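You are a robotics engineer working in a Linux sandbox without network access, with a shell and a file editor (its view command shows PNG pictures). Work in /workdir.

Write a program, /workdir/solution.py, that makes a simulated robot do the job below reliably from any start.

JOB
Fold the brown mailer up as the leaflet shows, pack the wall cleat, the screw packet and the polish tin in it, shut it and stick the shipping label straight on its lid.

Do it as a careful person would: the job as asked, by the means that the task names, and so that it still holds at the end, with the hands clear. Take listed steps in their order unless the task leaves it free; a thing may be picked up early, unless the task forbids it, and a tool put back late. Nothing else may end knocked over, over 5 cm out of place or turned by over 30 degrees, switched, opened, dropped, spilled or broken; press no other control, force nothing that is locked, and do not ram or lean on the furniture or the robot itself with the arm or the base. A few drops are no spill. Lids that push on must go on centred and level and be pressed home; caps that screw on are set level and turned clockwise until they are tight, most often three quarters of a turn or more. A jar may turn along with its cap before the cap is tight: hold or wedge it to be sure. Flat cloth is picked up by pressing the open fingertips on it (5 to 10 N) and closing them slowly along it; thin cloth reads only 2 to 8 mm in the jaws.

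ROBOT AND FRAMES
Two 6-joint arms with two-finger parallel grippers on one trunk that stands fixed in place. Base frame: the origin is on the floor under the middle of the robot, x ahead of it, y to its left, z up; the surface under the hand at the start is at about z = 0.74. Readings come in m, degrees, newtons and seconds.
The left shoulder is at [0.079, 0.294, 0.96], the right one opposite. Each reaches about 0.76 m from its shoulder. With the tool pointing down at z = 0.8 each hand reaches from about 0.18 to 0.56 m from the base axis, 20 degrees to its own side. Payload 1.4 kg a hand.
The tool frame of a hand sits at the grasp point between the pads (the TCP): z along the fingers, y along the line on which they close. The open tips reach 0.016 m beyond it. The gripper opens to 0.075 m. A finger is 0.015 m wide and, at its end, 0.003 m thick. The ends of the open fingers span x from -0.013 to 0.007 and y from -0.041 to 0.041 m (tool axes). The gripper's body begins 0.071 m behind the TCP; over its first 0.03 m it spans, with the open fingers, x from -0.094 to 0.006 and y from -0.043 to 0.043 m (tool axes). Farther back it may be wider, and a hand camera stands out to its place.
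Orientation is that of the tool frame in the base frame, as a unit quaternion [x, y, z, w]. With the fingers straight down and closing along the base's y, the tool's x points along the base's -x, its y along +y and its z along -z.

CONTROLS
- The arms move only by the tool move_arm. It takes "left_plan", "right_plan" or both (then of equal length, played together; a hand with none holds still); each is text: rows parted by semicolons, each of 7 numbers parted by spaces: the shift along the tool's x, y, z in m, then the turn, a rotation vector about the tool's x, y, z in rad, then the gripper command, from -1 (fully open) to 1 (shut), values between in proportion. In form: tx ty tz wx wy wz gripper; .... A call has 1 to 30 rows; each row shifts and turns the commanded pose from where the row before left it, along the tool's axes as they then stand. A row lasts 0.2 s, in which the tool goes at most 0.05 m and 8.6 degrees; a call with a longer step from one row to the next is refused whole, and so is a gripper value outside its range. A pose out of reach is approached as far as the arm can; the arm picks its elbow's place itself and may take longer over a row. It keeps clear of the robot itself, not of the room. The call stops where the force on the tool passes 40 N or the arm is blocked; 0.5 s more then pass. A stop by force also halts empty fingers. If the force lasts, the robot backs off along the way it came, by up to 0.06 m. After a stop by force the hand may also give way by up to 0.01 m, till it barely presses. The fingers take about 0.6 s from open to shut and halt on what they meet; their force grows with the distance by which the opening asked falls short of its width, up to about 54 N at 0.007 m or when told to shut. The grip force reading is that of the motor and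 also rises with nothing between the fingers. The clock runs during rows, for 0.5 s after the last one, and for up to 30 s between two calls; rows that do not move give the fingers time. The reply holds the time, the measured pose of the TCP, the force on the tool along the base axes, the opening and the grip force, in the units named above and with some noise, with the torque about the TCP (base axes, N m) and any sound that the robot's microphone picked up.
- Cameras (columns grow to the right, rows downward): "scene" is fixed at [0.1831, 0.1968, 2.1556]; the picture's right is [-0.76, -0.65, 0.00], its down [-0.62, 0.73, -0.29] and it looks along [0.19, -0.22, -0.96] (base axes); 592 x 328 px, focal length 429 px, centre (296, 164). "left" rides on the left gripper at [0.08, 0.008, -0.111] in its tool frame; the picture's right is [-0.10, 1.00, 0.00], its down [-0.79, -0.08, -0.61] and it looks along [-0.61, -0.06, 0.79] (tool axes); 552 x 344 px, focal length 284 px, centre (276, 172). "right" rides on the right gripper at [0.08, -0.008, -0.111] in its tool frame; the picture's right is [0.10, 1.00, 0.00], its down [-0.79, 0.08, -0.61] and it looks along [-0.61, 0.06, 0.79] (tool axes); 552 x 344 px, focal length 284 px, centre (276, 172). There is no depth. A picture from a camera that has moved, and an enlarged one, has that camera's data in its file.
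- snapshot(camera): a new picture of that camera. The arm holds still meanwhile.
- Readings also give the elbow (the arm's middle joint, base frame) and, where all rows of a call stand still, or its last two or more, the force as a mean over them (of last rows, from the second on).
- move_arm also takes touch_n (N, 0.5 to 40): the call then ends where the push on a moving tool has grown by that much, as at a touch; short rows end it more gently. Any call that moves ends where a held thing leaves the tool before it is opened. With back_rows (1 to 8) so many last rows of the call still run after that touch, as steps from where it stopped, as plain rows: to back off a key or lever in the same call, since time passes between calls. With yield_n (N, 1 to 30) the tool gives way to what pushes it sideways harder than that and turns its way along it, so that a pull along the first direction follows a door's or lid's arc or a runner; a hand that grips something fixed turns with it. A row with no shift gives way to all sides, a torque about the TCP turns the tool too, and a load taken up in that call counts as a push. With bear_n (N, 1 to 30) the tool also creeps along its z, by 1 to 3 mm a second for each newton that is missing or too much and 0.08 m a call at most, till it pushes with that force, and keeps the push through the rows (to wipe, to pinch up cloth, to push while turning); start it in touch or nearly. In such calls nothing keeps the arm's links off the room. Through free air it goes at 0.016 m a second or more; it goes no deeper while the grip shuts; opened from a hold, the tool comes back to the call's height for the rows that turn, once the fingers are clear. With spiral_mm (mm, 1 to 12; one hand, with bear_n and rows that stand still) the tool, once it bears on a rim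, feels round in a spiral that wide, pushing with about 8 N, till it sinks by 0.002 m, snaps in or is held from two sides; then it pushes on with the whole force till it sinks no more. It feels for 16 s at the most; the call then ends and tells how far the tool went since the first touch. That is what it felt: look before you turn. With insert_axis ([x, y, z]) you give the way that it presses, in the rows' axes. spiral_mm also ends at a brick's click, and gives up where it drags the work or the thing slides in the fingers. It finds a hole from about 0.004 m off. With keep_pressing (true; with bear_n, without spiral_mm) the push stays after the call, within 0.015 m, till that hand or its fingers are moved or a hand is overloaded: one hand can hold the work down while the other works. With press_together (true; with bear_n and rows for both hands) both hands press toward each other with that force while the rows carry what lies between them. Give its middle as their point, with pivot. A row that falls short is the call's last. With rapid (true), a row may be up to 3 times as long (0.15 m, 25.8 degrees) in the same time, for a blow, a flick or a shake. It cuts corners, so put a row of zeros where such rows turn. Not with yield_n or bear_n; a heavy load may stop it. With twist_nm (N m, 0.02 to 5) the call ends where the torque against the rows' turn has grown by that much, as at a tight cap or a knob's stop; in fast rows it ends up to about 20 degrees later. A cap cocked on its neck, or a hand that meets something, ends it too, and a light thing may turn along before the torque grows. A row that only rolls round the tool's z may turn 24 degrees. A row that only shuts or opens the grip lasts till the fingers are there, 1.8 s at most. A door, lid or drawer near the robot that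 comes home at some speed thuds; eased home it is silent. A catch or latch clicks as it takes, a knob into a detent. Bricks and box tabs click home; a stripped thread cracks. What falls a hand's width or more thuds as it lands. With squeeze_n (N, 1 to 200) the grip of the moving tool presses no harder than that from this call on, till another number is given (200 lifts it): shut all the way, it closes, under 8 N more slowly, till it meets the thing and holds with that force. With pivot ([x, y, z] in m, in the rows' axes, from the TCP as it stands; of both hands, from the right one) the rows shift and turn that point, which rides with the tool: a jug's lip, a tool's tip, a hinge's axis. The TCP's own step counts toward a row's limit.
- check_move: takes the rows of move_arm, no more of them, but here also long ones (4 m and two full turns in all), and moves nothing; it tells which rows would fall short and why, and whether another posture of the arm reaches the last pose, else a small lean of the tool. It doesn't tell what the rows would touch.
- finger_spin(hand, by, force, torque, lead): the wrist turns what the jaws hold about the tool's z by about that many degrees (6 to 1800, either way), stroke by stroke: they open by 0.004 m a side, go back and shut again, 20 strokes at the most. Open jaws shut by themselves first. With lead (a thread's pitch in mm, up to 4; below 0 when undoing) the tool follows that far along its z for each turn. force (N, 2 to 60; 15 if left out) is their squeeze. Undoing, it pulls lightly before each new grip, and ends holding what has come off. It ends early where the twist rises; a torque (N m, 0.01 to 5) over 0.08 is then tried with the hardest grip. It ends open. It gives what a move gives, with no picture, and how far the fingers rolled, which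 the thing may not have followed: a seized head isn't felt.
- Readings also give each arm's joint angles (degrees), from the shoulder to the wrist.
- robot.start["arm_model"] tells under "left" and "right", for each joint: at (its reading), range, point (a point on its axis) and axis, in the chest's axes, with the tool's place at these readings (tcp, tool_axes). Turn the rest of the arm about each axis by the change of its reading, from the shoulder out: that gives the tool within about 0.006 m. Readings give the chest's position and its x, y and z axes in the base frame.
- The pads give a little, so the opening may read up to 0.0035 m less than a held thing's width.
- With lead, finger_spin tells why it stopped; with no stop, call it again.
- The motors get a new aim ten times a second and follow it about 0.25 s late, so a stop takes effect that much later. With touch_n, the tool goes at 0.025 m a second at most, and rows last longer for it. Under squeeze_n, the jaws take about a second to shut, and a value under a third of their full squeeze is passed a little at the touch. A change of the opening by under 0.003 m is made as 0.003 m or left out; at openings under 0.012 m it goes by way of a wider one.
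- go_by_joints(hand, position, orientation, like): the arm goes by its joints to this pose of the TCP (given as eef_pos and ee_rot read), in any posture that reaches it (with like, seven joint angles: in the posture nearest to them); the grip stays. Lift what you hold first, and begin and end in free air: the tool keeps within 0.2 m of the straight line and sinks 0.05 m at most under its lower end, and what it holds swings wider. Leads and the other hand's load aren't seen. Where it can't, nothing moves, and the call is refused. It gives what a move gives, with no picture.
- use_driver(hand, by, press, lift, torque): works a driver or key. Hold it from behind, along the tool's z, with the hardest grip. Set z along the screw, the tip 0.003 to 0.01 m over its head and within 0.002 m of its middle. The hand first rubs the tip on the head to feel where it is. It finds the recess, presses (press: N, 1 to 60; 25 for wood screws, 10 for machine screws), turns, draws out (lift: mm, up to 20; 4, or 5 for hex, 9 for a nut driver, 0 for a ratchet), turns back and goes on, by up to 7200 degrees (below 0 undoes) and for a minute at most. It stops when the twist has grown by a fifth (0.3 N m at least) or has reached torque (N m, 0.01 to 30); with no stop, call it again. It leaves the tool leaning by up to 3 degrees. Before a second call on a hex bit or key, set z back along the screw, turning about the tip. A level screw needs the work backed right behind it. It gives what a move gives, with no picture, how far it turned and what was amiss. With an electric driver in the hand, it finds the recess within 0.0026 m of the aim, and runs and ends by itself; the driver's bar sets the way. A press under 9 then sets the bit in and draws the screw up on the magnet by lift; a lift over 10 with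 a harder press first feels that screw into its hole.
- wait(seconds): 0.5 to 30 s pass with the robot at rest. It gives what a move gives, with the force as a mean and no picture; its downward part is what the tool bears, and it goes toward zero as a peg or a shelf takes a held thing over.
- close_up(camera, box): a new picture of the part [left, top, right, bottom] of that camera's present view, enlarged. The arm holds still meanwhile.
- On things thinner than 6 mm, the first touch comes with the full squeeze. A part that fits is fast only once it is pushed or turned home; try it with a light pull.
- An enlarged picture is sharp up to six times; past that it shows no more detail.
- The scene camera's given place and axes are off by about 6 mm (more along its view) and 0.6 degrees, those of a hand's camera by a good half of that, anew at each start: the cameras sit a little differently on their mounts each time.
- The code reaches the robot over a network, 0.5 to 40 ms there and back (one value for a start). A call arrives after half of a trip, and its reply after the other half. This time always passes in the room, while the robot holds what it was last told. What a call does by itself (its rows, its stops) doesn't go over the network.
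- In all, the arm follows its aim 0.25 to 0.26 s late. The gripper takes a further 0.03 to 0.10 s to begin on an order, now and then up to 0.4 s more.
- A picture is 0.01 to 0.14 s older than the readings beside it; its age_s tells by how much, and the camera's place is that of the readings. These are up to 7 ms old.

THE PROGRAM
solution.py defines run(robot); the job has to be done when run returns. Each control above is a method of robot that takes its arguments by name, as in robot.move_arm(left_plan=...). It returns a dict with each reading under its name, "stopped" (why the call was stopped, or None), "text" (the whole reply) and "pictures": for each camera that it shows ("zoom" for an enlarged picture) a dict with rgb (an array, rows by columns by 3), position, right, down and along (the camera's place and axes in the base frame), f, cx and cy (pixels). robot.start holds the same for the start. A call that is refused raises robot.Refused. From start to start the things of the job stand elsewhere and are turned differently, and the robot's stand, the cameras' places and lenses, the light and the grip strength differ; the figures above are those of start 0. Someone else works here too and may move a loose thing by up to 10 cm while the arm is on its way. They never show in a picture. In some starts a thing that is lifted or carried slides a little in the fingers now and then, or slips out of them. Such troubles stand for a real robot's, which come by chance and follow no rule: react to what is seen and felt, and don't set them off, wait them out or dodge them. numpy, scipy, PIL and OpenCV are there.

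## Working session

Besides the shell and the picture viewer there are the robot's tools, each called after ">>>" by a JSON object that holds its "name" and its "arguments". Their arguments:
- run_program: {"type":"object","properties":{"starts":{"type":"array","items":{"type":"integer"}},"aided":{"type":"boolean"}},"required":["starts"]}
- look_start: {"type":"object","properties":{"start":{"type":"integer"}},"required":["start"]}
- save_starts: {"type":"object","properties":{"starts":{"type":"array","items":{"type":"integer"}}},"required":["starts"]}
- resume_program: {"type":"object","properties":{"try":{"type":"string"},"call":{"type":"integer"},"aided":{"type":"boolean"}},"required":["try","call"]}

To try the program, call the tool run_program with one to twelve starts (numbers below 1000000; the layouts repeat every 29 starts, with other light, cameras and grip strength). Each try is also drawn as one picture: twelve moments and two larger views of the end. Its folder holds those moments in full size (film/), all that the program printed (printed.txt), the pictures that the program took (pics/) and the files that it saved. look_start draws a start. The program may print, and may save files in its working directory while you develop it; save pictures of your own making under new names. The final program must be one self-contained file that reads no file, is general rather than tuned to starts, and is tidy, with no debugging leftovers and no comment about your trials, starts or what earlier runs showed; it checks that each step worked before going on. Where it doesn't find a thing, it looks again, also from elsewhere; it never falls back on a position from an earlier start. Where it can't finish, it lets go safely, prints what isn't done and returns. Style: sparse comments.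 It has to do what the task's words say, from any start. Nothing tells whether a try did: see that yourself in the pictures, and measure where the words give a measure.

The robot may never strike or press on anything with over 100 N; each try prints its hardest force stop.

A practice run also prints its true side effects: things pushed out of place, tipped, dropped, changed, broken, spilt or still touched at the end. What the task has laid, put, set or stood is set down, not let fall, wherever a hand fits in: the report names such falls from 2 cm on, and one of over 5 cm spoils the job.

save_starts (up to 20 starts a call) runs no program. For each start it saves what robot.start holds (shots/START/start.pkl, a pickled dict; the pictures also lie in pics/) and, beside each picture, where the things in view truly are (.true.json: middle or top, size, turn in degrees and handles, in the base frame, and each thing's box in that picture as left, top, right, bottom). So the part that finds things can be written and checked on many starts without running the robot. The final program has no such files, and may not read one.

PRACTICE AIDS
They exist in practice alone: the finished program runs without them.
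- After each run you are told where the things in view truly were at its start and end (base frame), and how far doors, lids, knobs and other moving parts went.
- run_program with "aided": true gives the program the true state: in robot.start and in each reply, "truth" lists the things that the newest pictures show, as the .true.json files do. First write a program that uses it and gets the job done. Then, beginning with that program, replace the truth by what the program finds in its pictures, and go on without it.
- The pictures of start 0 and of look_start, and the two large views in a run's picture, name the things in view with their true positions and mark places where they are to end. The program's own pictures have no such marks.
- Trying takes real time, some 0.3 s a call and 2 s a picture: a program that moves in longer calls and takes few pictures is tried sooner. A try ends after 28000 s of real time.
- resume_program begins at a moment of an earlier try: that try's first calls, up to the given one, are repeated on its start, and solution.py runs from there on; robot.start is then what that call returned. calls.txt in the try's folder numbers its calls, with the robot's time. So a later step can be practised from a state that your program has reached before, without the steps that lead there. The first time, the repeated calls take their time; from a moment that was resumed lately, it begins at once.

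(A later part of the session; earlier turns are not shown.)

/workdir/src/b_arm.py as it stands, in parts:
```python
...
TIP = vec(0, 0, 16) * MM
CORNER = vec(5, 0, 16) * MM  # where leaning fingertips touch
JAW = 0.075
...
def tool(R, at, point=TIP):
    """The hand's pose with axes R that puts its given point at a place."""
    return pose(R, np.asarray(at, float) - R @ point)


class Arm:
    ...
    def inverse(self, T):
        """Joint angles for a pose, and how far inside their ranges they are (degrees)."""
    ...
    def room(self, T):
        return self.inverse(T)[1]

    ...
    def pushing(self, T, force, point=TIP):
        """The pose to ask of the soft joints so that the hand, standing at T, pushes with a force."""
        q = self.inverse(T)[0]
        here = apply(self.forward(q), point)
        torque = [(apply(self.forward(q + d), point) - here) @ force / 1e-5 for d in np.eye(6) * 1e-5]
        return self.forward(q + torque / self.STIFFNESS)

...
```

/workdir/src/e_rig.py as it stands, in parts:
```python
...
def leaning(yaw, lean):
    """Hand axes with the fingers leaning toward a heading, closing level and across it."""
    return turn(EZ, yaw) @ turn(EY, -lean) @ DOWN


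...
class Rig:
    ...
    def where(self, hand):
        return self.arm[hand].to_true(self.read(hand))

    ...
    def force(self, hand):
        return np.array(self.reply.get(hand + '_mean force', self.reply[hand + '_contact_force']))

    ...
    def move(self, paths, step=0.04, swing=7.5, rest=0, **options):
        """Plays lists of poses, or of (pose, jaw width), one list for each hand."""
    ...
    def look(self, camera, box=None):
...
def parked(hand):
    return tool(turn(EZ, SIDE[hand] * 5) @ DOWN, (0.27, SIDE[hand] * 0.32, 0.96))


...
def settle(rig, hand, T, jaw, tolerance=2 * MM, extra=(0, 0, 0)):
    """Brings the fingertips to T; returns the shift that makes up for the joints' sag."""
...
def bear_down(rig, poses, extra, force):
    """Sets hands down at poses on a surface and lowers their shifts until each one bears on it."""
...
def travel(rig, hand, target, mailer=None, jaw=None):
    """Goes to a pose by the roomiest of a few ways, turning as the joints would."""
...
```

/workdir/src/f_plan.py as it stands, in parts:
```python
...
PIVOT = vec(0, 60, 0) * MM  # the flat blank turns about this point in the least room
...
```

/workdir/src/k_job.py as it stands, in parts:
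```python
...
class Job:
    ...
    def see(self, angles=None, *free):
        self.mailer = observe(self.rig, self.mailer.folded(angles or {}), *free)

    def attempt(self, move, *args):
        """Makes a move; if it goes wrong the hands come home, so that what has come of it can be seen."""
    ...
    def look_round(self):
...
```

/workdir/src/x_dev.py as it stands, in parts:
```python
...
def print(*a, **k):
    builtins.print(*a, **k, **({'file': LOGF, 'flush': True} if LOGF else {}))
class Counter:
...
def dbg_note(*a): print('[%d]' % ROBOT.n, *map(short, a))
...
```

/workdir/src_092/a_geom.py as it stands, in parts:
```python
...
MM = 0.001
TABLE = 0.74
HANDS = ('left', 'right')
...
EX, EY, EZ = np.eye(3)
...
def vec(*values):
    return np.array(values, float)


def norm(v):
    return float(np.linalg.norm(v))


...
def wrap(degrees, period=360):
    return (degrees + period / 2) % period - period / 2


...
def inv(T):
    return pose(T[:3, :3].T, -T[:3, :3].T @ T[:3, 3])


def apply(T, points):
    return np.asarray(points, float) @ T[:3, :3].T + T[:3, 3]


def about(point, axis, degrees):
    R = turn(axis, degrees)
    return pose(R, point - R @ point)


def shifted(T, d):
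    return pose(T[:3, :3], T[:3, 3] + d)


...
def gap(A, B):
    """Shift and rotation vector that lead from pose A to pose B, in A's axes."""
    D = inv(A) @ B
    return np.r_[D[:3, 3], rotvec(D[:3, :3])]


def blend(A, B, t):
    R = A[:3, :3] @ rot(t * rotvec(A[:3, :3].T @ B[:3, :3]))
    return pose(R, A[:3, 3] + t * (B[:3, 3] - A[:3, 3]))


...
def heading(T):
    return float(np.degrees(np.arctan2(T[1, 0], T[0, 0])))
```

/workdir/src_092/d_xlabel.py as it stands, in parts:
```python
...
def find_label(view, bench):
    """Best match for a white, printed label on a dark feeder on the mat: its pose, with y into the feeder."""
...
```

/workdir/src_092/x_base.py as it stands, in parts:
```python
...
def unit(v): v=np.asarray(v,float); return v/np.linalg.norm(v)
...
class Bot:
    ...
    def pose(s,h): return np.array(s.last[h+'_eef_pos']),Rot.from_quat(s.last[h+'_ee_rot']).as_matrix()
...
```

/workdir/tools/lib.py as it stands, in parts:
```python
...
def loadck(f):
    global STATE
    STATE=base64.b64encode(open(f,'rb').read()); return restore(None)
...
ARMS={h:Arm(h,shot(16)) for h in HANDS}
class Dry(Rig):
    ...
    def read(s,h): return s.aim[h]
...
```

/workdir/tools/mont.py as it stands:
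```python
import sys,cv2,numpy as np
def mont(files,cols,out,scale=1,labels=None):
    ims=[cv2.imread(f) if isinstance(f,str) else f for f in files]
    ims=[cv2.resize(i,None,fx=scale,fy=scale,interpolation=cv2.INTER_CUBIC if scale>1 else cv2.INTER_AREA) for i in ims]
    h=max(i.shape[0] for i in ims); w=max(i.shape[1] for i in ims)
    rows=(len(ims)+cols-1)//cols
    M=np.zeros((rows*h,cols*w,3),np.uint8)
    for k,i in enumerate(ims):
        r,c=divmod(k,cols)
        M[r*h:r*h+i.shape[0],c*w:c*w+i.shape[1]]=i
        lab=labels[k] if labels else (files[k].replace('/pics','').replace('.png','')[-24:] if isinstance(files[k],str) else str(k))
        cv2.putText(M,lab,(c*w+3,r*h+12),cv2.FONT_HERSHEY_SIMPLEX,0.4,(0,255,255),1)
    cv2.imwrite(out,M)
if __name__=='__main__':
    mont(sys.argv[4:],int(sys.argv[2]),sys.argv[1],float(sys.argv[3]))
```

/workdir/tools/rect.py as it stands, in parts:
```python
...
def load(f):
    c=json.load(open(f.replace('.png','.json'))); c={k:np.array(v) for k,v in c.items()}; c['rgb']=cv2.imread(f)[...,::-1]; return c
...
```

```bash
cd /workdir; for r in $(ls -d runs/08[789]* runs/09[012]*); do s=${r##*start}; l=$((s%29)); case $l in 6|11|26|8) echo "== $r L$l"; grep "stage\|steer\|reach\|shove\| end " $r/log.txt | cut -c1-150 | head -14;; esac; done
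```

```text
== runs/087_start6 L6
[50] stage wall cleat [380. 307.]
[66] stage polish tin [490. 297.]
[83] stage screw packet [-120.  180.    0.]
[88] shove 12 12 [ 2.5 -0.1 -1.6] [-5.5  1.9  7. ] 39 [-0.2 -0.7 -3.5]
[90]   end [-18.2   8.7 -16.3] [ 6.3  0.1 -2. ] [566.  258.1] 173.0
[96] stage screw packet [-120.  180.    0.]
[106] shove 12 12 [ -9.4   3.  -15.8] [-6.1  2.4  3.7] 39 [ 0.1 -1.2 -9.1]
[108]   end [ -9.6   5.  -16.5] [ 5.1 -3.6 -0.3] [566.  258.1] 173.0
[114] stage screw packet [-120.  200.    0.]
[123] shove 11 11 [-3.1  0.5 -6.7] [ 0.3 -0.1  9.1] 39 [ 3.3 -2.7 -9. ]
[124]   end [-11.    6.5 -16.4] [ 6.3 -1.2  0.6] [573.  276.3] 173.1
[130] stage screw packet [-120.  200.    0.]
[140] shove 11 11 [-12.2   4.3 -15.2] [ 2.  -0.6  3.6] 39 [14.7 -5.5 -8.5]
[141]   end [-12.1   6.6 -16.5] [ 6.3 -1.7  0.4] [573.  276.3] 173.1
== runs/088_start11 L11
[50] stage polish tin [490. 342.]
[70] stage screw packet [570. 352.]
[98] shove 27 28 [-0.9  0.3 -1.2] [ 0.1 -0.2  8.3] 15 [ 1.1 -0.  -1.5] [-0.9 -0.3 -0.4] [ 2.1  0.4 10.3] 15 [ 0.1  0.6 -2.7]
[100]   end [  7.2 -10.8  -0.7] [-6.3  5.8  5.5] [7.9 3.7 1. ] [ 2.4 -4.9 10.3] [352.3  -5.9] -84.3
[117] shove 20 20 [-0.3  0.1 -1.3] [-2.5  2.1  7.4] 15 [ 1.1 -0.9 -1.1] [-0.6  1.1 -0.3] [ 2.1  1.3 10.7] 15 [ 0.6 -0.8 -2.3]
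[118]   end [ 12.7 -13.    0.1] [-6.3  4.5  1.9] [8.7 5.7 0.8] [ 1.3 -5.3 10.8] [352.  -0.] -90.0
[132] shove 25 25 [-3.4  2.2 -1.1] [-1.1  0.9 10.2] 27 [0. 0. 0.] [-1.5  0.2 -0.3] [-3.1 -1.8  9.7] 15 [ 0.2 -1.6 -1.9]
[134]   end [ 4.1 -5.3 -0.7] [ 7.4 -0.3  3.8] [13.1  8.2  0.5] [7.4 1.3 9.4] [352.  -0.] -90.0
[149] shove 22 22 [-1.7  0.6 -1.2] [ 1.4 -0.7  7.3] 15 [ 1.4 -0.8 -0.4] [-1.5  0.  -0.2] [-1.5 -0.4 10.3] 15 [ 0.8 -2.3 -1.6]
[151]   end [ 4.7 -6.4 -3.2] [ 8.  -0.3  3.8] [ 3.5  2.5 -0.9] [5.3 2.4 7.8] [352.  -0.] -90.0
[160] stage wall cleat [ 240. -120.    0.]
[166] shove 14 14 [ 2.3  1.1 -0. ] [-4.6 -1.4 15.7] 39 [2.4 0.2 0. ]
[168]   end [  1.  -17.2  -4.5] [-5.3  0.5  1.8] [616.  263.6] 98.4
[180] shove 15 15 [-2.9  1.3 -1.1] [-0.8  1.4  9.2] 15 [0. 0. 0.] [-1.3  0.6  0.8] [-2.1 -2.5  9.7] 15 [0. 0. 0.]
== runs/088_start8 L8
[50] stage screw packet [-60.  40.   0.]
[57] shove 4 4 [-1.  -0.5 -2.3] [-7.4  1.5  8.4] 39 [ 0.3 -0.4 -2.3]
[58]   end [-1.2  2.2 -2.7] [ 5.  -1.3  4.7] [600.3 258.2] 145.6
[64] stage wall cleat [380. 357.]
[93] shove 26 26 [-3.5  1.6 -0.9] [-6.7  3.6  8.1] 27 [-1.8  0.4 -1.7] [-1.  -0.3 -1. ] [-1.  -0.6  8.8] 15 [ 0.5 -0.4 -1.8]
[95]   end [ 3.2 -2.1  0.5] [ 0.4 -5.7  6.8] [ 4.8 13.8  0.2] [-6.6 -6.8  4.7] [352.   0.] -90.0
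[112] shove 18 18 [-0.6  0.5 -1.2] [-4.2  1.6  7.9] 15 [ 1.5  0.8 -2.9] [-0.8 -1.5 -0.6] [-1.6 -2.2  9.1] 15 [-0.8  0.7 -2.1]
[114]   end [ 8.  -2.2 -0.8] [ 0.4 -4.7 10. ] [ 3.2  6.6 -0.5] [-3.9 -5.2  5.8] [352.   0.] -90.0
[131] shove 9 9 [-1.1 -0.2 -0.9] [ 0.6 -1.4  7.8] 15 [ 0.7  1.5 -1.7] [-1.4 -1.3 -0.8] [ 0.5 -0.6 11.9] 15 [-1.6  1.6 -2. ]
[132]   end [ 4.3  1.6 -0.7] [ 2.8 -3.9  5.9] [ 2.3  7.5 -0.7] [ 0.7 -1.5  3.6] [352.   0.] -90.0
[149] shove 6 6 [-1.1  0.4 -0.9] [ 1.2 -1.4  8.4] 15 [ 0.6  0.7 -2.7] [-0.2 -1.4 -0.9] [ 0.6 -0.2  7.9] 15 [-1.6  1.2 -1.7]
[150]   end [ 5.3  0.4 -1.2] [ 1.6 -5.3  7. ] [-0.2  9.6 -0.1] [-1.5 -3.3  3.6] [352.  -0.] -90.0
[165] shove 4 4 [-1.3  0.9 -0.8] [ 0.4 -1.7  6. ] 15 [ 1.9  1.  -1.9] [ 0.7 -0.8 -0.7] [-2.6 -2.   6.7] 15 [ 0.5  1.4 -1.2]
[166]   end [ 1.   2.4 -0.7] [ 2.3 -5.5  6.1] [ 1.1 12.3  0.7] [-3.  -3.2  1.9] [352.   0.] -90.0
== runs/090_start11 L11
[50] stage polish tin [490. 342.]
[70] stage screw packet [570. 352.]
[98] shove 28 28 [-1.3  0.1 -1. ] [-0.9  2.7 10.1] 39 [ 1.  -1.   0.9] [0.5 0.4 1. ] [-2.7 -2.6 12.6] 39 [-0.2  1.4 -2.4]
[100]   end [-1.7 -6.5  1.1] [ 6.4 -0.1  7.6] [ 0.1  5.1 -0.2] [ 3.7 -2.6  2.7] [352.  -0.] -90.0
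[114] shove 25 29 [-1.   0.7  0. ] [-2.8  2.   9. ] 39 [0. 0. 0.] [-0.1 -0.3  0.6] [-4.2 -3.2 12. ] 39 [-0.2  0.2 -2.1]
[116]   end [ -3.9 -11.   -1.3] [-5.   8.7  4.4] [-3.   3.4 -2.8] [ 4.5 -0.7  4.7] [354.9 -38.5] -72.1
[133] shove 28 34 [ 0.7 -1.1  0.1] [0.1 0.4 7.2] 39 [0. 0. 0.] [-1.2  0.3 -1.1] [-4.2 -1.4  9.3] 27 [ 1.5  0.5 -0.4]
[160] shove 24 30 [-0.3 -0.9 -0.2] [-3.7  3.6  8.6] 39 [-0.4 -1.9 -0. ] [ 0.3 -0.  -0.9] [0.2 0.1 6.5] 27 [2.7 1.6 0. ]
[183] shove 19 19 [-0.7  2.1 -0.5] [-2.1  1.7  7.7] 39 [0. 0. 0.] [-0.8 -0.3 -0.2] [ 0.9  0.3 11.3] 27 [ 1.5  1.2 -1.7]
[185]   end [ 2.1  6.2 -2.3] [3.1 6.4 9.3] [-5.5  0.8 -2.5] [ 4.6 -1.7  2.9] [352.   0.] -90.0
[203] shove 25 32 [-0.5 -2.3 -0. ] [-4.  4. 10.] 39 [-0.3 -2.8  0.4] [-1.3 -1.  -1.4] [ 1.1 -0.1  6.5] 15 [ 1.3  1.4 -1.1]
[205]   end [-5.1 -5.6 -1.6] [-6.3  8.4  6.4] [ 3.1  1.1 -0.8] [ 6.1 -0.7  4.1] [414.6 -37.4] -73.1
== runs/091_start11 L11
[50] stage polish tin [490. 342.]
[70] stage screw packet [570. 342.]
[90] steer tuck 1 wing -1 19 28 [374.4 -46.8] -38.8
[98] shove 21 [-1.9  0.5 -0.1] [-8.9  9.3 25.3] 39 [ 1.8 -0.7  1.3] [-1.1 -0.3 -0.1] [-3.1 -6.8 18.8] 39 [0.6 1.8 0.3]
[111] steer tuck 1 wing -1 19 28 [374.4 -46.8] -38.8
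[119] shove 21 [-1.5  0.3 -0.4] [-8.4  7.8 27. ] 39 [ 2.2 -2.   1.3] [-1.5 -0.7 -0.1] [-1.9 -7.6 20.4] 39 [1.3 2.3 0.2]
[132] steer tuck 1 wing -1 19 28 [374.4 -46.8] -38.8
[140] shove 21 [-2.5  0.9 -0.3] [-6.8  5.6 21. ] 39 [ 1.2 -1.2  1. ] [-1.7 -0.7  0.2] [-2.6 -5.1 13.6] 39 [1.3 2.1 0.5]
[153] steer tuck 1 wing -1 19 28 [374.4 -46.8] -38.8
[161] shove 21 [-2.6  1.5 -0.2] [-8.2  6.5 20.3] 39 [ 1.2 -1.3  1.1] [-2.2 -0.3 -0. ] [-4.  -4.7 14.4] 39 [0.6 2.1 0.6]
[174] steer tuck 1 wing -1 19 28 [374.4 -46.8] -38.8
[182] shove 21 [-2.1  0.5 -0.5] [-8.8  8.6 25.1] 39 [ 1.7 -0.6  0.8] [-1.  -0.5 -0. ] [-2.  -6.9 14.2] 39 [0.9 2.5 0.2]
[195] steer tuck 1 wing -1 19 28 [374.4 -46.7] -38.8
[203] shove 21 [-1.7  1.4 -0.2] [-4.8  3.4 16.4] 39 [ 1.4 -0.8  1.2] [-2.3 -0.5 -0. ] [-2.6 -4.2 13.1] 39 [0.7 1.9 0.6]
== runs/091_start6 L6
[50] stage wall cleat [380. 307.]
[70] stage polish tin [490. 297.]
[90] stage screw packet [-120.  180.    0.]
Looking again, as the left hand does not reach the screw packet
[94] stage screw packet [-120.  180.    0.]
Looking again, as the left hand does not reach the screw packet
[98] stage screw packet [-120.  180.    0.]
Looking again, as the left hand does not reach the screw packet
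[102] stage screw packet [-120.  180.    0.]
Looking again, as the left hand does not reach the screw packet
[106] stage screw packet [-120.  180.    0.]
Looking again, as the left hand does not reach the screw packet
[110] stage screw packet [-120.  180.    0.]
Looking again, as the left hand does not reach the screw packet
== runs/091_start8 L8
[50] stage screw packet [-60.  40.   0.]
[60] shove 4 [-5.9  2.  -3.9] [-0.8 -0.2 12.9] 27 [20.6 -0.3 -8.2]
[61]   end [ 61.9 -19.2  37.2] [ 5.  -6.8 19.1]
[67] stage screw packet [-60.  60.   0.]
[76] stage screw packet [-20.  40.   0.]
[85] stage screw packet [-60.  40.   0.]
[97] shove 4 [-10.7   2.5 -11.3] [ 1.  -0.5  1.9] 27 [10.6  1.2 -6.2]
[106] stage wall cleat [380. 357.]
[126] steer front 1 wing -1 6 26 [471.9  40.2] 158.5
[135] shove 8 [-1.4  0.8 -2.4] [-4.5  0.5  8.2] 15 [ 0.6  0.1 -3.6] [-1.2 -1.  -1.7] [ 1.7 -0.4  9. ] 27 [-0.8  0.6 -1.9]
[136]   end [13.5 -7.  -1.4] [ 4.5 -7.9  5.8] [ 6.9 -2.6 -0.9] [-8.1  1.5  4.7]
[145] steer front 1 wing -1 2 22 [481.   36.5] 162.0
[154] shove 4 [-1.3  0.6 -1.5] [-3.8  1.6  9.3] 15 [ 1.4 -0.2 -2.6] [-0.3 -0.9 -1.5] [-0.4 -0.2  7.6] 27 [-0.1  1.  -2. ]
[155]   end [15.8  4.2 -1.1] [ 5.5 -4.   3.2] [ 6.5 -0.3 -0.6] [-9.   0.8  4.2]
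== runs/092_start11 L11
[50] stage polish tin [490. 342.]
[70] stage screw packet [570. 352.]
[91] steer 122 205 -130 -100 10 10 [424.9 -58.6] 12.4
[101] shove 10 [-1.2  0.9 -1.5] [-3.   1.1  7.5] 15 [ 2.9  0.5 -1.8] [-0.7  0.7 -1.2] [1.6 0.1 7.1] 3 [-0.2  1.5 -2.1]
[102]   end [19.  -3.5  0.5] [-5.9  0.8  0.8] [ 0.8 -4.6 -0.8] [ 6.3 -2.6  9.1]
[111] steer 45 294 50 -100 10 10 [392.9 -76.9] -18.6
[120] shove 10 [-0.5 -0.2 -0.8] [ 1.3 -0.2  7.1] 15 [ 3.3 -1.3 -1. ] [-0.9 -0.7 -0.6] [ 2.6  0.6 10.1] 15 [ 0.5  0.7 -2.7]
[121]   end [17.5 -7.1  0.6] [-6.5  1.6  2.1] [ 6.1  1.7 -1.2] [5.8 0.6 9.1]
[130] steer 45 294 50 -100 10 10 [397.6 -78.2] -13.9
[139] shove 10 [ 1.  -0.8 -0.9] [0.6 0.2 5.7] 15 [ 3.9 -1.2 -1.7] [-0.6 -0.2 -1.1] [-1.2 -0.8  8.4] 15 [ 0.5  0.4 -2.3]
[140]   end [18.3 -4.7  0.5] [-6.7  2.   2.2] [ 3.3 -0.8 -1.5] [5.8 0.  9.3]
[147] steer 45 294 50 -100 10 10 [437.2 -79.8] -4.6
[156] shove 10 [ 0.3 -0.4 -1.4] [-3.1  1.8 10.4] 15 [ 4.1 -2.3 -3.2] [-2.7 -0.4 -0.9] [-0.2  0.2  6.1] 15 [ 0.   0.  -1.5]
[157]   end [19.6 -2.9 -0.8] [-5.1  0.7  1.7] [ 6.5 -2.7 -3.3] [ 6.1 -0.4  2.1]
```

```bash
cd /workdir; for s in 324 341 343 323 333 336 346 331; do echo "== $s"; sed -n '/CK 1/,/CK 2/p' runs/093_start$s/log.txt | grep "steer\|shove\| end \|seen\|CK 2\|Look" | sed 's/\["left joints.*//; s/\[.left joints.*//' | cut -c1-140 | awk '/steer/{f=1} f' | head -24; done
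```

```text
== 324
[139] steer 122 205 -210 0 10 10 [473.5 -51.1] 31.6
[146] shove 10 [-0.1  0.4  0.1] [-0.1  0.1  2.4] 15 [ 0.3 -0.2 -0.4] [-5.5  0.2  2.1] 3
[148]   end [-5.6 -0.4 -4. ] [-7.4  0.1  3.8] [ 3.6 -1.3 -1.2] [ 4.6 -1.6  5.7] 
[159] seen [457.4 -39.8] 45.0 0.89 | (457 -39 45 0) 
[159] steer 45 294 -50 -100 10 10 [438.7 -59.9] -3.1
[166] shove 10 [ 1.1 -0.5  1. ] [-0.7  1.3  2.2] 15 [0.7 0.1 1. ] [ 0.1 -0.4  2.4] 15
[168]   end [ 4.  -2.9 -1. ] [-7.1  1.   3.6] [32.   8.5 -2. ] [ 5.9 -2.6 10.4] 
[179] seen [439.7 -42.3] 18.9 0.83 | (440 -41 19 0) 
[179] steer 45 294 50 -100 10 10 [384.8 -53.5] -27.0
[186] shove 10 [ 0.1 -0.2 -0.2] [ 0.2 -0.4  2.1] 15 [ 0.3 -0.6  0.7] [-1.2 -0.7  1.5] 15
[188]   end [ 7.2 -3.7 -0.8] [-8.2  2.3  0.8] [38.8 11.2 -2.7] [ 6.5 -0.1 10.2] 
[199] seen [368.  -63.5] 10.8 0.76 | (368 -62 11 0) 
[199] steer 45 294 50 -100 10 10 [386.8 -54.5] -24.8
[204] shove 10 [-1.8  0.5  1.4] [0.4 1.1 2.3] 15 [-0.4 -0.6  1.9] [ 0.7 -1.   1.5] 15
[206]   end [11.7 -4.2 -3. ] [-8.5  2.2  2.1] [39.7 11.2 -2.2] [7.8 0.1 7. ] 
[215] seen [334.2 -55.5] 0.70 0.70 | (334 -54 1 0) 
[215] steer 45 294 130 -100 10 10 [384.2 -53.1] -27.6
[222] shove 10 [ 0.  -0.6  0.4] [0.5 1.  2.3] 15 [-0.3  1.   0.9] [ 0.2 -0.9  2.8] 15
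[224]   end [ 6.5 -4.4 -3.1] [-8.7  2.5  1.3] [48.7 14.9 -5.7] [8.  2.4 6.7] 
[233] seen [340.8 -56.4] 1.06 0.69 | (340 -55 1 0) 
[233] steer 45 294 130 -100 10 10 [384.4 -73.3] -27.4
[238] shove 10 [0.4 1.3 1.8] [ 0.4 -0.4  2.4] 15 [-1.2  0.6  2.8] [ 0.3 -0.1  2.6] 15
[240]   end [ 4.  -0.9 -3.4] [-8.4  2.7  2.5] [49.8 13.2 -6. ] [7.6 3.2 7.1] 
[249] seen [350.5 -59.8] 1.34 0.72 | (350 -59 1 0) 
== 341
[112] steer -45 294 50 -100 10 10 [357.9 -26. ] -64.3
[120] shove 10 [-0.9 -0.3  0.8] [-0.1  0.3  1.7] 27 [0.1 0.1 2.3] [ 0.3 -0.8  1.9] 3
[122]   end [ 9.8 -9.  -2.6] [1.  1.3 4.8] [ 4.5 -2.1  0.4] [ 5.  -1.   3.4] 
[133] seen [372.7 -63.7] -52.3 0.80 | (371 -62 -52 0) 
[133] steer -122 205 210 0 8 8 [352.   0.] -90.0
[140] shove 8 [ 0.7  0.1 -0.4] [-1.1  0.8  2. ] 15 [0.7 0.6 1.5] [-0.1 -1.5  2.2] 15
[141]   end [11.2 -5.3 -2.2] [-6.6  3.6  2.9] [36.6  4.6 -2. ] [ 6.8 -1.4 10.7] 
[152] seen [328.4 -13.3] -71.5 0.79 | (327 -11 -72 0) 
[152] steer -122 205 210 0 5 5 [352.   0.] -90.0
[159] shove 5 [ 0.5 -0.3  0.7] [-0.5  0.6  2.4] 15 [0.8 0.2 0.3] [-0.6 -0.9  1.9] 15
[160]   end [ 9.7 -5.9 -1.7] [-8.2  3.1  0.7] [22.4  3.1 -0.5] [ 5.9 -2.3  8.3] 
[169] seen [325.8  -5.6] -76.6 0.81 | (325 -4 -77 0) 
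[169] steer -122 205 210 0 4 4 [352.  -0.] -90.0
[175] shove 4 [ 0.7 -0.1  0.7] [-0.6  1.   2.2] 15 [-0.8 -0.8  1. ] [-1.4 -0.9  2.5] 15
[176]   end [10.8 -5.4 -1.4] [-9.   3.   0.6] [14.1  2.4 -0.4] [ 5.  -1.7  9.3] 
[185] seen [331.1  -2.1] -79.5 0.82 | (330 0 -80 0) 
[185] steer -122 205 210 0 3 3 [352.   0.] -90.0
[191] shove 3 [-1.2 -0.7 -0.8] [-1.7  1.7  2.4] 15 [-0.8 -1.7  1.4] [-0.1  0.4  1.8] 15
[192]   end [12.4 -6.7 -2.1] [-7.7  3.5  3. ] [13.   1.2 -0.2] [ 4.9 -0.6  5.3] 
[201] seen [333.3  -1.3] -80.5 0.82 | (332 1 -81 0) 
[201] steer -122 205 210 0 3 3 [352.  -0.] -90.0
[208] shove 3 [ 0.8 -0.4 -0.7] [-1.2  0.2  1.7] 15 [-0.1  0.4  0.9] [0.  0.5 2.1] 15
[209]   end [13.2 -5.7 -2.3] [-7.4  4.7  3.6] [12.6  2.3 -0.2] [ 4.7 -0.4  6.2] 
[218] seen [335.5  -0.7] -81.7 0.82 | (334 1 -82 0) 
== 343
[113] steer -122 205 210 0 8 8 [352.   0.] -90.0
[120] shove 8 [0.7 0.5 1.8] [0.3 0.9 3.3] 15 [0.7 0.2 0.2] [ 0.2 -0.2  1.6] 15
[121]   end [10.7 -3.6 -1.2] [-8.4  3.5  4.2] [35.4  1.6 -2. ] [ 4.3 -3.6 11. ] 
[132] seen [349.4 -13.3] -79.6 0.90 | (349 -11 -80 0) 
[132] steer -122 205 130 -100 3 3 [352.   0.] -90.0
[139] shove 3 [ 0.4 -0.1  0.1] [-0.2  0.3  2.1] 15 [-0.3 -0.6  0.3] [ 0.1 -0.4  2.2] 15
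[140]   end [11.6 -6.5 -1. ] [-8.1  3.3  2.8] [-4.6  2.8  1. ] [ 3.2 -0.2  0.6] 
[149] seen [349.6  -1.4] -86.2 0.95 | (350 1 -86 0) 
CK 2 149 t 202.5
== 323
[139] steer -210 0 122 205 4 4 [275.  10.] -90.0
[145] shove 4 [0.1 0.1 0.6] [-0.6  0.3  2.3] 15 [-0.3  1.1  1.3] [-2.6 -1.1  2.2] 15
[146]   end [ 4.4 -9.9 -1.5] [ 0.8 -5.4  9.8] [12.2  3.1  0.1] [-3.3 -4.6  4.6] 
[155] seen [287.   -6.6] -87.3 0.80 | (287 -6 -87 0) 
[155] steer -122 205 210 0 2 2 [275.  10.] -90.0
[162] shove 2 [ 0.2 -0.5  0.5] [-0.6  1.   2.1] 15 [-1.7 -1.2 -0.5] [ 0.3 -0.4  6.5] 15
[163]   end [ 5.3 -2.4 -1.2] [ 3.7 -3.8  4.8] [-3.9  1.2  0.1] [ 3.5 -1.8  1.8] 
[172] seen [282.4   0.6] -88.8 0.79 | (282 1 -89 0) 
CK 2 172 t 228.8
== 333
[206] steer -210 0 122 205 8 8 [315.  -0.] -90.0
[213] shove 8 [ 0.1 -0.2 -0.1] [-0.5  0.   1. ] 15 [ 0.   0.8 -0.3] [-1.4 -0.8  1.6] 15
[214]   end [28.  -7.1 -1.9] [0.9 3.9 7.2] [ 6.9  5.4 -1.9] [3.6 4.3 6.3] 
[223] seen [310.3  11.1] -104.3 0.89 | (310 11 -104 0) 
[223] steer -210 0 122 205 5 5 [315.   0.] -90.0
[230] shove 5 [-0.6 -0.1 -0.6] [-2.7  1.5  2.4] 15 [-0.1  0.1 -0.4] [-2.9 -1.2  2.3] 15
[231]   end [ 16.6 -12.5  -2.1] [ 0.1 -3.9 11.5] [ 5.9  2.3 -1.8] [-2.9 -3.5  4. ] 
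[240] seen [305.2  -6.3] -99.2 0.89 | (305 -6 -99 0) 
[240] steer -210 0 122 205 3 3 [315.   0.] -90.0
[247] shove 3 [-0.7  0.5 -0.2] [-1.   0.2  1.9] 15 [ 0.4 -0.4  0.2] [-1.1  0.4  2.2] 15
[248]   end [17.8 -6.9 -1.8] [ 3.8 -0.2  9.1] [ 7.4  2.7 -2.1] [-6.1 -4.4  5.4] 
[257] seen [306.4  -5.6] -98.2 0.88 | (306 -6 -98 0) 
[257] steer -210 0 122 205 3 3 [315.   0.] -90.0
[264] shove 3 [-0.1  0.6 -0.5] [-1.5  0.   2.7] 15 [-0.3 -0.1  0.2] [ 0.7 -0.9  2.6] 15
[265]   end [16.1 -6.7 -2. ] [ 4.2 -1.4  9.4] [ 8.4  5.4 -1.8] [-5.7 -4.2  5. ] 
[274] seen [307.9  -5.1] -97.2 0.90 | (308 -5 -97 0) 
[274] steer -210 0 122 205 3 3 [315.   0.] -90.0
[280] shove 3 [-0.3 -1.1  0.4] [0.  0.5 2. ] 15 [-0.2 -0.1  1.4] [-2.  -1.5  2.4] 15
[281]   end [15.3 -6.5 -1.4] [ 4.  -0.8  6.4] [ 9.4  7.9 -1.3] [-6.1 -2.8  1.7] 
[290] seen [309.   -4.7] -96.5 0.91 | (309 -5 -97 0) 
[290] steer -210 0 122 205 3 3 [315.   0.] -90.0
[297] shove 3 [0.3 0.4 0.8] [-0.9 -0.8  1.4] 15 [-0.  -0.1  0.3] [-1.   0.1  2. ] 15
[298]   end [13.9 -6.2 -1.7] [ 3.  -0.2  9.4] [ 9.5  7.1 -1.2] [-6.2 -3.1  1.1] 
[307] seen [310.7  -4.3] -95.8 0.92 | (310 -4 -96 0) 
== 336
[171] steer -210 0 210 0 8 8 [ 352. -115.] -90.0
[178] shove 8 [-0.1 -0.7 -0.2] [ 0.4 -0.2  0.7] 15 [0.8 0.5 0.4] [0.8 0.6 2.4] 15
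[179]   end [ 32.1 -20.7  -3.6] [ 4.2 -3.4 11.1] [17.8 -5.4 -0.9] [ 4.  -5.1  5.9] 
[190] seen [ 385.4 -138.5] -92.6 0.78 | (386 -138 -93 0) 
[190] steer -210 0 210 0 4 4 [ 352. -115.] -90.0
[196] shove 4 [ 0.2 -0.5  0.5] [-0.2  0.9  2. ] 15 [-0.5 -0.8  0.4] [-0.7  0.3  2. ] 15
[197]   end [ 23.5 -13.6  -2.8] [ 5.3 -1.   9.3] [12.4 -6.7 -0.5] [ 4.  -4.5  5. ] 
[206] seen [ 372.8 -126.3] -91.2 0.73 | (373 -126 -91 0) 
[206] steer -210 0 210 0 3 3 [ 352. -115.] -90.0
[213] shove 3 [ 0.2 -0.2 -0.4] [-0.9  0.7  2. ] 15 [ 0.5 -0.1 -0.3] [-0.8  0.4  1.3] 15
[214]   end [17.8 -8.8 -2.5] [ 5.2 -1.4  8.7] [11.9 -6.2 -0.9] [ 3.8 -5.1  6.2] 
[223] seen [ 368.1 -123.3] -90.8 0.72 | (368 -123 -91 0) 
CK 2 223 t 317.7
== 346
[135] steer -210 0 122 205 5 5 [352.   11.2] -90.0
[142] shove 5 [ 0.5 -0.2  1. ] [-0.1  0.1  2. ] 15 [-0.1 -0.6  0.3] [0.1 0.6 1.5] 15
[143]   end [34.2 -4.9 -2.5] [ 5.5  1.5 10.2] [ 6.3  1.4 -0.8] [-6.8 -5.1  4.5] 
[152] seen [371.4  12.9] -97.1 0.89 | (371 13 -97 0) 
[152] steer -210 0 122 205 3 3 [352.   11.2] -90.0
[159] shove 3 [0.4 0.  0.2] [0.1 0.6 3.1] 15 [ 0.2 -0.3 -0.1] [ 0.1 -0.9  1.8] 15
[160]   end [21.8 -1.8 -1.8] [4.9 0.2 6.7] [ 2.8  3.7 -0.5] [-1.8 -3.1  3.6] 
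[169] seen [363.5  11.6] -93.4 0.91 | (363 11 -94 0) 
CK 2 169 t 241.0
== 331
[94] steer -122 205 210 0 4 4 [352.  -0.] -90.0
[100] shove 4 [1.2 0.5 0.9] [-0.3 -0.4  1.3] 15 [-0.   0.2  1.9] [0.  0.2 2.5] 3
[101]   end [ 6.   1.5 -1.9] [-8.8  1.5  5.4] [ 1.1  0.2 -0.5] [ 4.9 -1.2  3.5] 
[110] seen [355.2 -11.1] -88.7 0.86 | (353 -10 -89 0) 
CK 2 110 t 137.8
```

```bash
cd /workdir; ls runs/093_start330/pics | head -8; python3 tools/mont.py /tmp/m.png 2 1.4 runs/093_start330/pics/*_scene.png 2>/dev/null | head; python3 - <<'E'
import glob,cv2,numpy as np
fs=[sorted(glob.glob(f'/workdir/runs/093_start{s}/pics/*_scene.png'))[k] for s,k in ((330,0),(330,1),(327,1),(327,-1))]
ims=[cv2.resize(cv2.imread(f),None,fx=1.5,fy=1.5,interpolation=cv2.INTER_CUBIC) for f in fs]
cv2.imwrite('/tmp/m.png',np.vstack([np.hstack(ims[:2]),np.hstack(ims[2:])]))
E
```

```text
000_left.json
000_left.png
000_right.json
000_right.png
000_scene.json
000_scene.png
002_scene.json
002_scene.png
```

View /tmp/m.png

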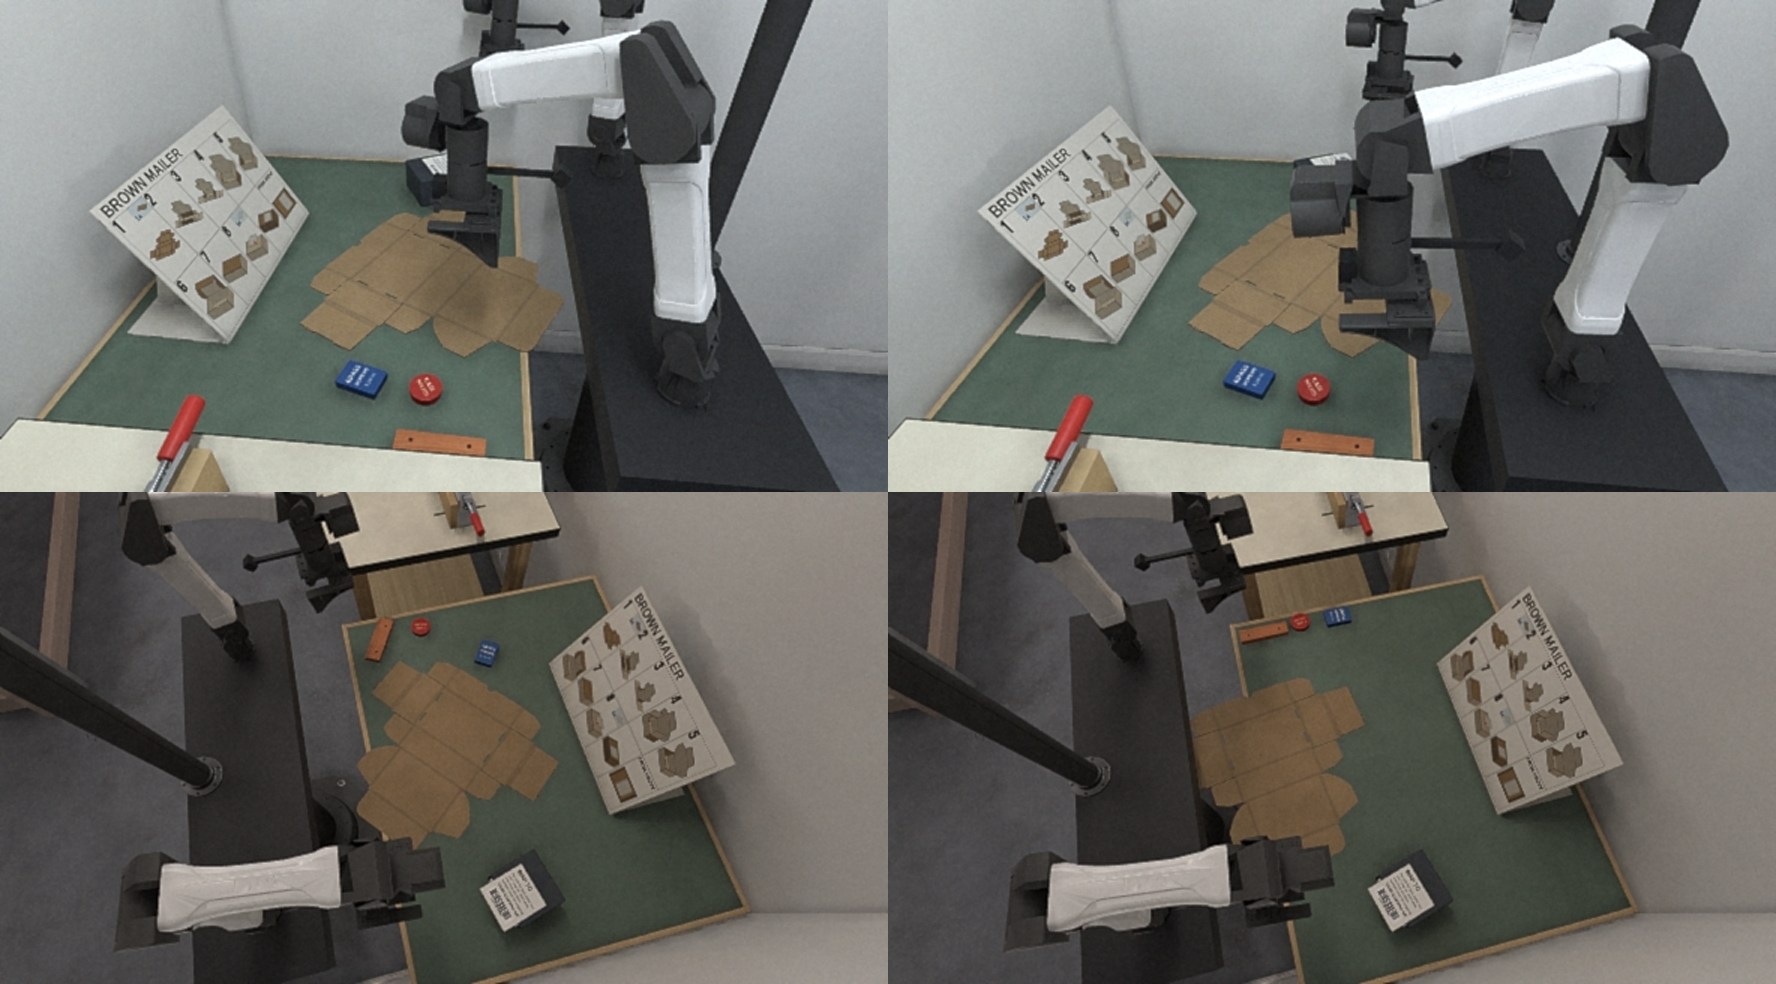

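```bash
cd /workdir; cat > /tmp/a2.py <<'E'
exec(open('/workdir/tools/lib.py').read())
np.set_printoptions(precision=2,suppress=True,linewidth=200)
for run in ('093_start333','093_start341','093_start346'):
  rig,st=loadck(f'/workdir/runs/{run}/ck_1.pkl'); L=pickle.load(open(f'/workdir/runs/{run}/log.pkl','rb'))
  for h in HANDS:
    arm=rig.arm[h]; rows=[]
    for (n0,a0,r0,o0),(n,a,r,o) in zip(L,L[1:]):
        if o or np.allclose(a0[h],a[h]): continue
        rd=pose(Rotation.from_quat(r[h+'_ee_rot']).as_matrix(),r[h+'_eef_pos'])
        if apply(rd,TIP)[2]<TABLE+0.1 or r[h+'_grip_width']<0.07: continue
        qa,qr,q0=arm.inverse(a[h])[0],arm.inverse(rd)[0],arm.inverse(a0[h])[0]
        rows.append(np.r_[np.degrees(qa-qr),np.degrees(qa-q0)])
    R=np.array(rows)
    print(run,h,len(R))
    print('  pos',np.array([np.median(R[R[:,6+j]>3,j]) for j in range(6)]),'neg',np.array([np.median(R[R[:,6+j]<-3,j]) for j in range(6)]),'p5/95',np.percentile(R[:,:6],5,axis=0),np.percentile(R[:,:6],95,axis=0))
arm=ARMS['left']
for p in ((0.35,0.2),(0.46,0.16),(0.557,0.122),(0.3,0.0)):
  for yaw,lean in ((-20,3),(-20,15),(-20,27),(-80,15)):
    T=tool(leaning(yaw,lean),vec(*p,TABLE),CORNER); 
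    if arm.room(T)<0: continue
    rad=unit(vec(*p,0)-arm.base*(1,1,0)); 
    d=lambda F:(apply(arm.pushing(T,F),CORNER)-apply(T,CORNER))*1000
    print(p,yaw,lean,round(arm.room(T)),'kr %.2f c %.2f kz %.2f kt %.2f'%(d(rad)@rad,d(rad)[2],d(EZ)[2],d(np.cross(EZ,rad))@np.cross(EZ,rad)))
E
python3 /tmp/a2.py
```

```text
093_start333 left 34
  pos [-0.13  0.71  0.17  0.84  0.4   0.4 ] neg [-0.07 -0.01 -0.54 -0.75 -0.54 -0.76] p5/95 [-0.57 -0.36 -1.34 -1.27 -0.73 -1.17] [0.68 0.86 0.97 1.91 0.61 0.73]
093_start333 right 29
  pos [-0.04  0.01 -0.02  0.86  0.62  0.49] neg [-0.21 -0.4   0.07 -0.48 -1.01 -0.57] p5/95 [-0.76 -0.68 -0.67 -0.7  -1.1  -1.58] [0.15 0.28 0.34 1.48 0.74 0.78]
093_start341 left 27
  pos [-0.11  0.06 -0.16  0.8   0.31  0.35] neg [-0.2  -0.29  0.   -0.26 -0.54 -0.61] p5/95 [-0.57 -0.75 -1.33 -0.36 -0.58 -1.14] [0.13 0.22 0.22 1.72 0.51 0.59]
093_start341 right 21
  pos [-0.22  0.19  0.05  1.08  0.82  0.12] neg [-0.15 -0.35 -0.52 -0.01 -0.72 -0.84] p5/95 [-0.55 -0.61 -1.13 -0.43 -0.84 -1.17] [0.11 0.38 0.16 1.83 0.82 0.72]
093_start346 left 20
  pos [ 0.05  0.32 -0.25  0.59  0.49  0.59] neg [-0.08 -0.32 -0.01 -0.72 -0.35 -0.29] p5/95 [-1.13 -2.33 -1.82 -0.73 -0.7  -1.08] [0.64 0.72 0.23 4.48 0.54 1.51]
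093_start346 right 11
  pos [ 0.08  0.33 -0.16  0.83  0.29  0.46] neg [-0.14 -0.17 -0.5  -0.3  -0.87 -0.48] p5/95 [-0.35 -0.41 -0.77 -0.58 -0.88 -1.03] [0.21 0.49 0.14 1.12 0.25 0.46]
(0.35, 0.2) -20 3 56 kr 5.34 c 0.04 kz 0.50 kt 2.80
(0.35, 0.2) -20 15 44 kr 5.45 c 1.01 kz 0.52 kt 2.79
(0.35, 0.2) -20 27 31 kr 5.16 c 1.89 kz 0.89 kt 2.79
(0.35, 0.2) -80 15 47 kr 5.69 c 0.85 kz 0.49 kt 2.71
(0.46, 0.16) -20 3 32 kr 5.07 c 0.18 kz 0.91 kt 3.23
(0.46, 0.16) -20 15 45 kr 5.24 c 1.16 kz 0.94 kt 3.23
(0.46, 0.16) -20 27 55 kr 5.00 c 2.06 kz 1.33 kt 3.22
(0.46, 0.16) -80 15 43 kr 5.47 c 1.00 kz 0.90 kt 3.14
(0.557, 0.122) -20 15 17 kr 4.91 c 1.22 kz 1.43 kt 3.72
(0.557, 0.122) -20 27 34 kr 4.76 c 2.16 kz 1.84 kt 3.72
(0.557, 0.122) -80 15 12 kr 5.11 c 1.04 kz 1.38 kt 3.64
(0.3, 0.0) -20 3 43 kr 5.24 c 0.23 kz 0.76 kt 3.02
(0.3, 0.0) -20 15 52 kr 5.41 c 1.07 kz 0.77 kt 3.03
(0.3, 0.0) -20 27 54 kr 5.17 c 1.81 kz 1.07 kt 3.02
(0.3, 0.0) -80 15 52 kr 5.39 c 1.08 kz 0.77 kt 3.04
```

```bash
cd /workdir; cat tools/build.py; cat src/x4.py; cat > src/x5.py <<'E'
VARIANT = [None]
def shove(rig, paths, mailer=None):
    kind, a, b = VARIANT[0]
    extra = {}
    for hand, path in paths.items():
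        travel(rig, hand, shifted(path[0], EZ * 0.04), mailer, 0)
        extra[hand] = settle(rig, hand, shifted(path[0], EZ * 0.008), 0)
    VARIANT[1:] = [paths]
    if kind == 'B':
        strokes = {}
        for hand, path in paths.items():
            leads = [unit(B[:3, 3] - A[:3, 3] - EZ * 0.2 * MM) * b * MM for A, B in zip(path, path[1:])]
            strokes[hand] = [shifted(path[0], extra[hand])] * 5 + [shifted(T, extra[hand] * EZ + lead) for T, lead in zip(path[1:], leads)]
        rig.move({hand: stroke[:1] for hand, stroke in strokes.items()}, step=0.006, rest=1)
        rig.halted |= set(paths)
        rig.move(strokes, step=0.01, rest=1, bear_n=a)
    else:
        bear_down(rig, {hand: path[0] for hand, path in paths.items()}, extra, 4)
        def dragging(hand, A, B):
            arm, way = rig.arm[hand], unit(B[:3, 3] - A[:3, 3] - EZ * 0.2 * MM)
            B = shifted(B, way * 5 * MM)
            P, S = arm.pushing(B, 4 * (0.9 * way - EZ), CORNER), arm.pushing(B, -4 * EZ, CORNER)
            lift = max(apply(P, CORNER)[2] - apply(S, CORNER)[2], 0)
            return shifted(P, EZ * (extra[hand][2] - a * lift - b * MM))
        rig.move({hand: [dragging(hand, A, B) for A, B in zip(path, path[1:])] for hand, path in paths.items()}, step=0.011, rest=1)
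    VARIANT.append({h: ((apply(rig.where(h), TIP) - apply(p[-1], TIP)) * 1000, rig.force(h)) for h, p in paths.items()})
    rig.move({hand: [shifted(rig.where(hand), EZ * 0.06)] for hand in paths}, step=0.015)
    rig.move({hand: [(parked(hand), JAW)] for hand in paths})

def run(robot):
    job = Job(Counter(robot)); rig = job.rig
    global locate_label
    def locate_label(rig, mailer): rig.bench.label = find_label(rig.look('scene'), rig.bench)
    job.look_round()
    flat = job.stations.flat
    variants = [('C', 1, 0), ('B', 6, 18), ('C', 1, 2), ('C', 0.5, 1), ('B', 9, 24), ('C', 0, 3)]
    k = int(abs(job.mailer.place[0, 3]) * 1e6) % 6
    sign = 1 if heading(job.mailer.place) < -90 else -1
    for v in variants[k:] + variants[:k]:
        VARIANT[:] = [v]
        before = job.mailer.place
        goal = about(apply(flat, PIVOT), EZ, sign * 13) @ flat; sign = -sign
        n = 2 + int(max(norm(gap(before, goal)[:2]) / 0.02, abs(wrap(heading(goal) - heading(before))) / 6))
        route = [blend(before, goal, t) for t in np.linspace(0, 1, n)]
        if not job.attempt(steer_blank, route): continue
        job.see()
        for h, p in VARIANT[1].items():
            s, e = apply(p[0], CORNER), apply(p[-1], CORNER)
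            now = apply(job.mailer.place @ inv(before), s); way = unit(e - s); rad = unit((s + e) / 2 * (1, 1, 0) - rig.arm[h].base * (1, 1, 0))
            dbg_note('RES', v[0], v[1], v[2], h[0], 'out', way @ rad, 'lean', round(np.degrees(np.arccos(-p[0][2, 2]))), 'len', round(norm(e - s) * 1000), 'short', round((e - now) @ way * 1000), 'lag', round(-VARIANT[2][h][0] @ way), 'F', VARIANT[2][h][1])
E
python3 tools/build.py src/x5.py
```

```text
import sys,glob,base64,os
os.chdir('/workdir')
src=''.join(open(f).read() for f in sorted(glob.glob('src/[a-w]_*.py')))+open('src/x_dev.py').read()
if len(sys.argv)>2:
    b=open(sys.argv[2],'rb').read(); src+='STATE=%r\n'%base64.b64encode(b).decode()
    import pickletools
    for op,arg,_ in pickletools.genops(b):
        if op.name.startswith('BININT'): print('resume call',arg); break
src+=open(sys.argv[1]).read()
compile(src,'solution.py','exec'); open('solution.py','w').write(src)
def run(robot):
    global CAMS
    rig, st = restore(robot); st.pop('k'); job = mk(Job, dict(st, rig=rig))
    label = locate_label(rig, job.mailer)
    pinch, slope, lay, spot, place = plan_label(rig, label, job.stations.shutting)
    path = pinch.lifting(label, slope)
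    first, jaw = path[0]
    travel(rig, 'right', shifted(first, EZ * 0.04 - first[:3, 2] * 0.04), None, jaw)
    extra = settle(rig, 'right', shifted(first, EZ * 0.015), jaw, 3 * MM)
    extra = settle(rig, 'right', first, jaw, 1.5 * MM, extra)
    CAMS = ('right',)
    for T, jaw in path[1:]:
        rig.go('right', (shifted(T, extra), jaw), step=0.003)
        dbg_label(rig, 'step', label)
```

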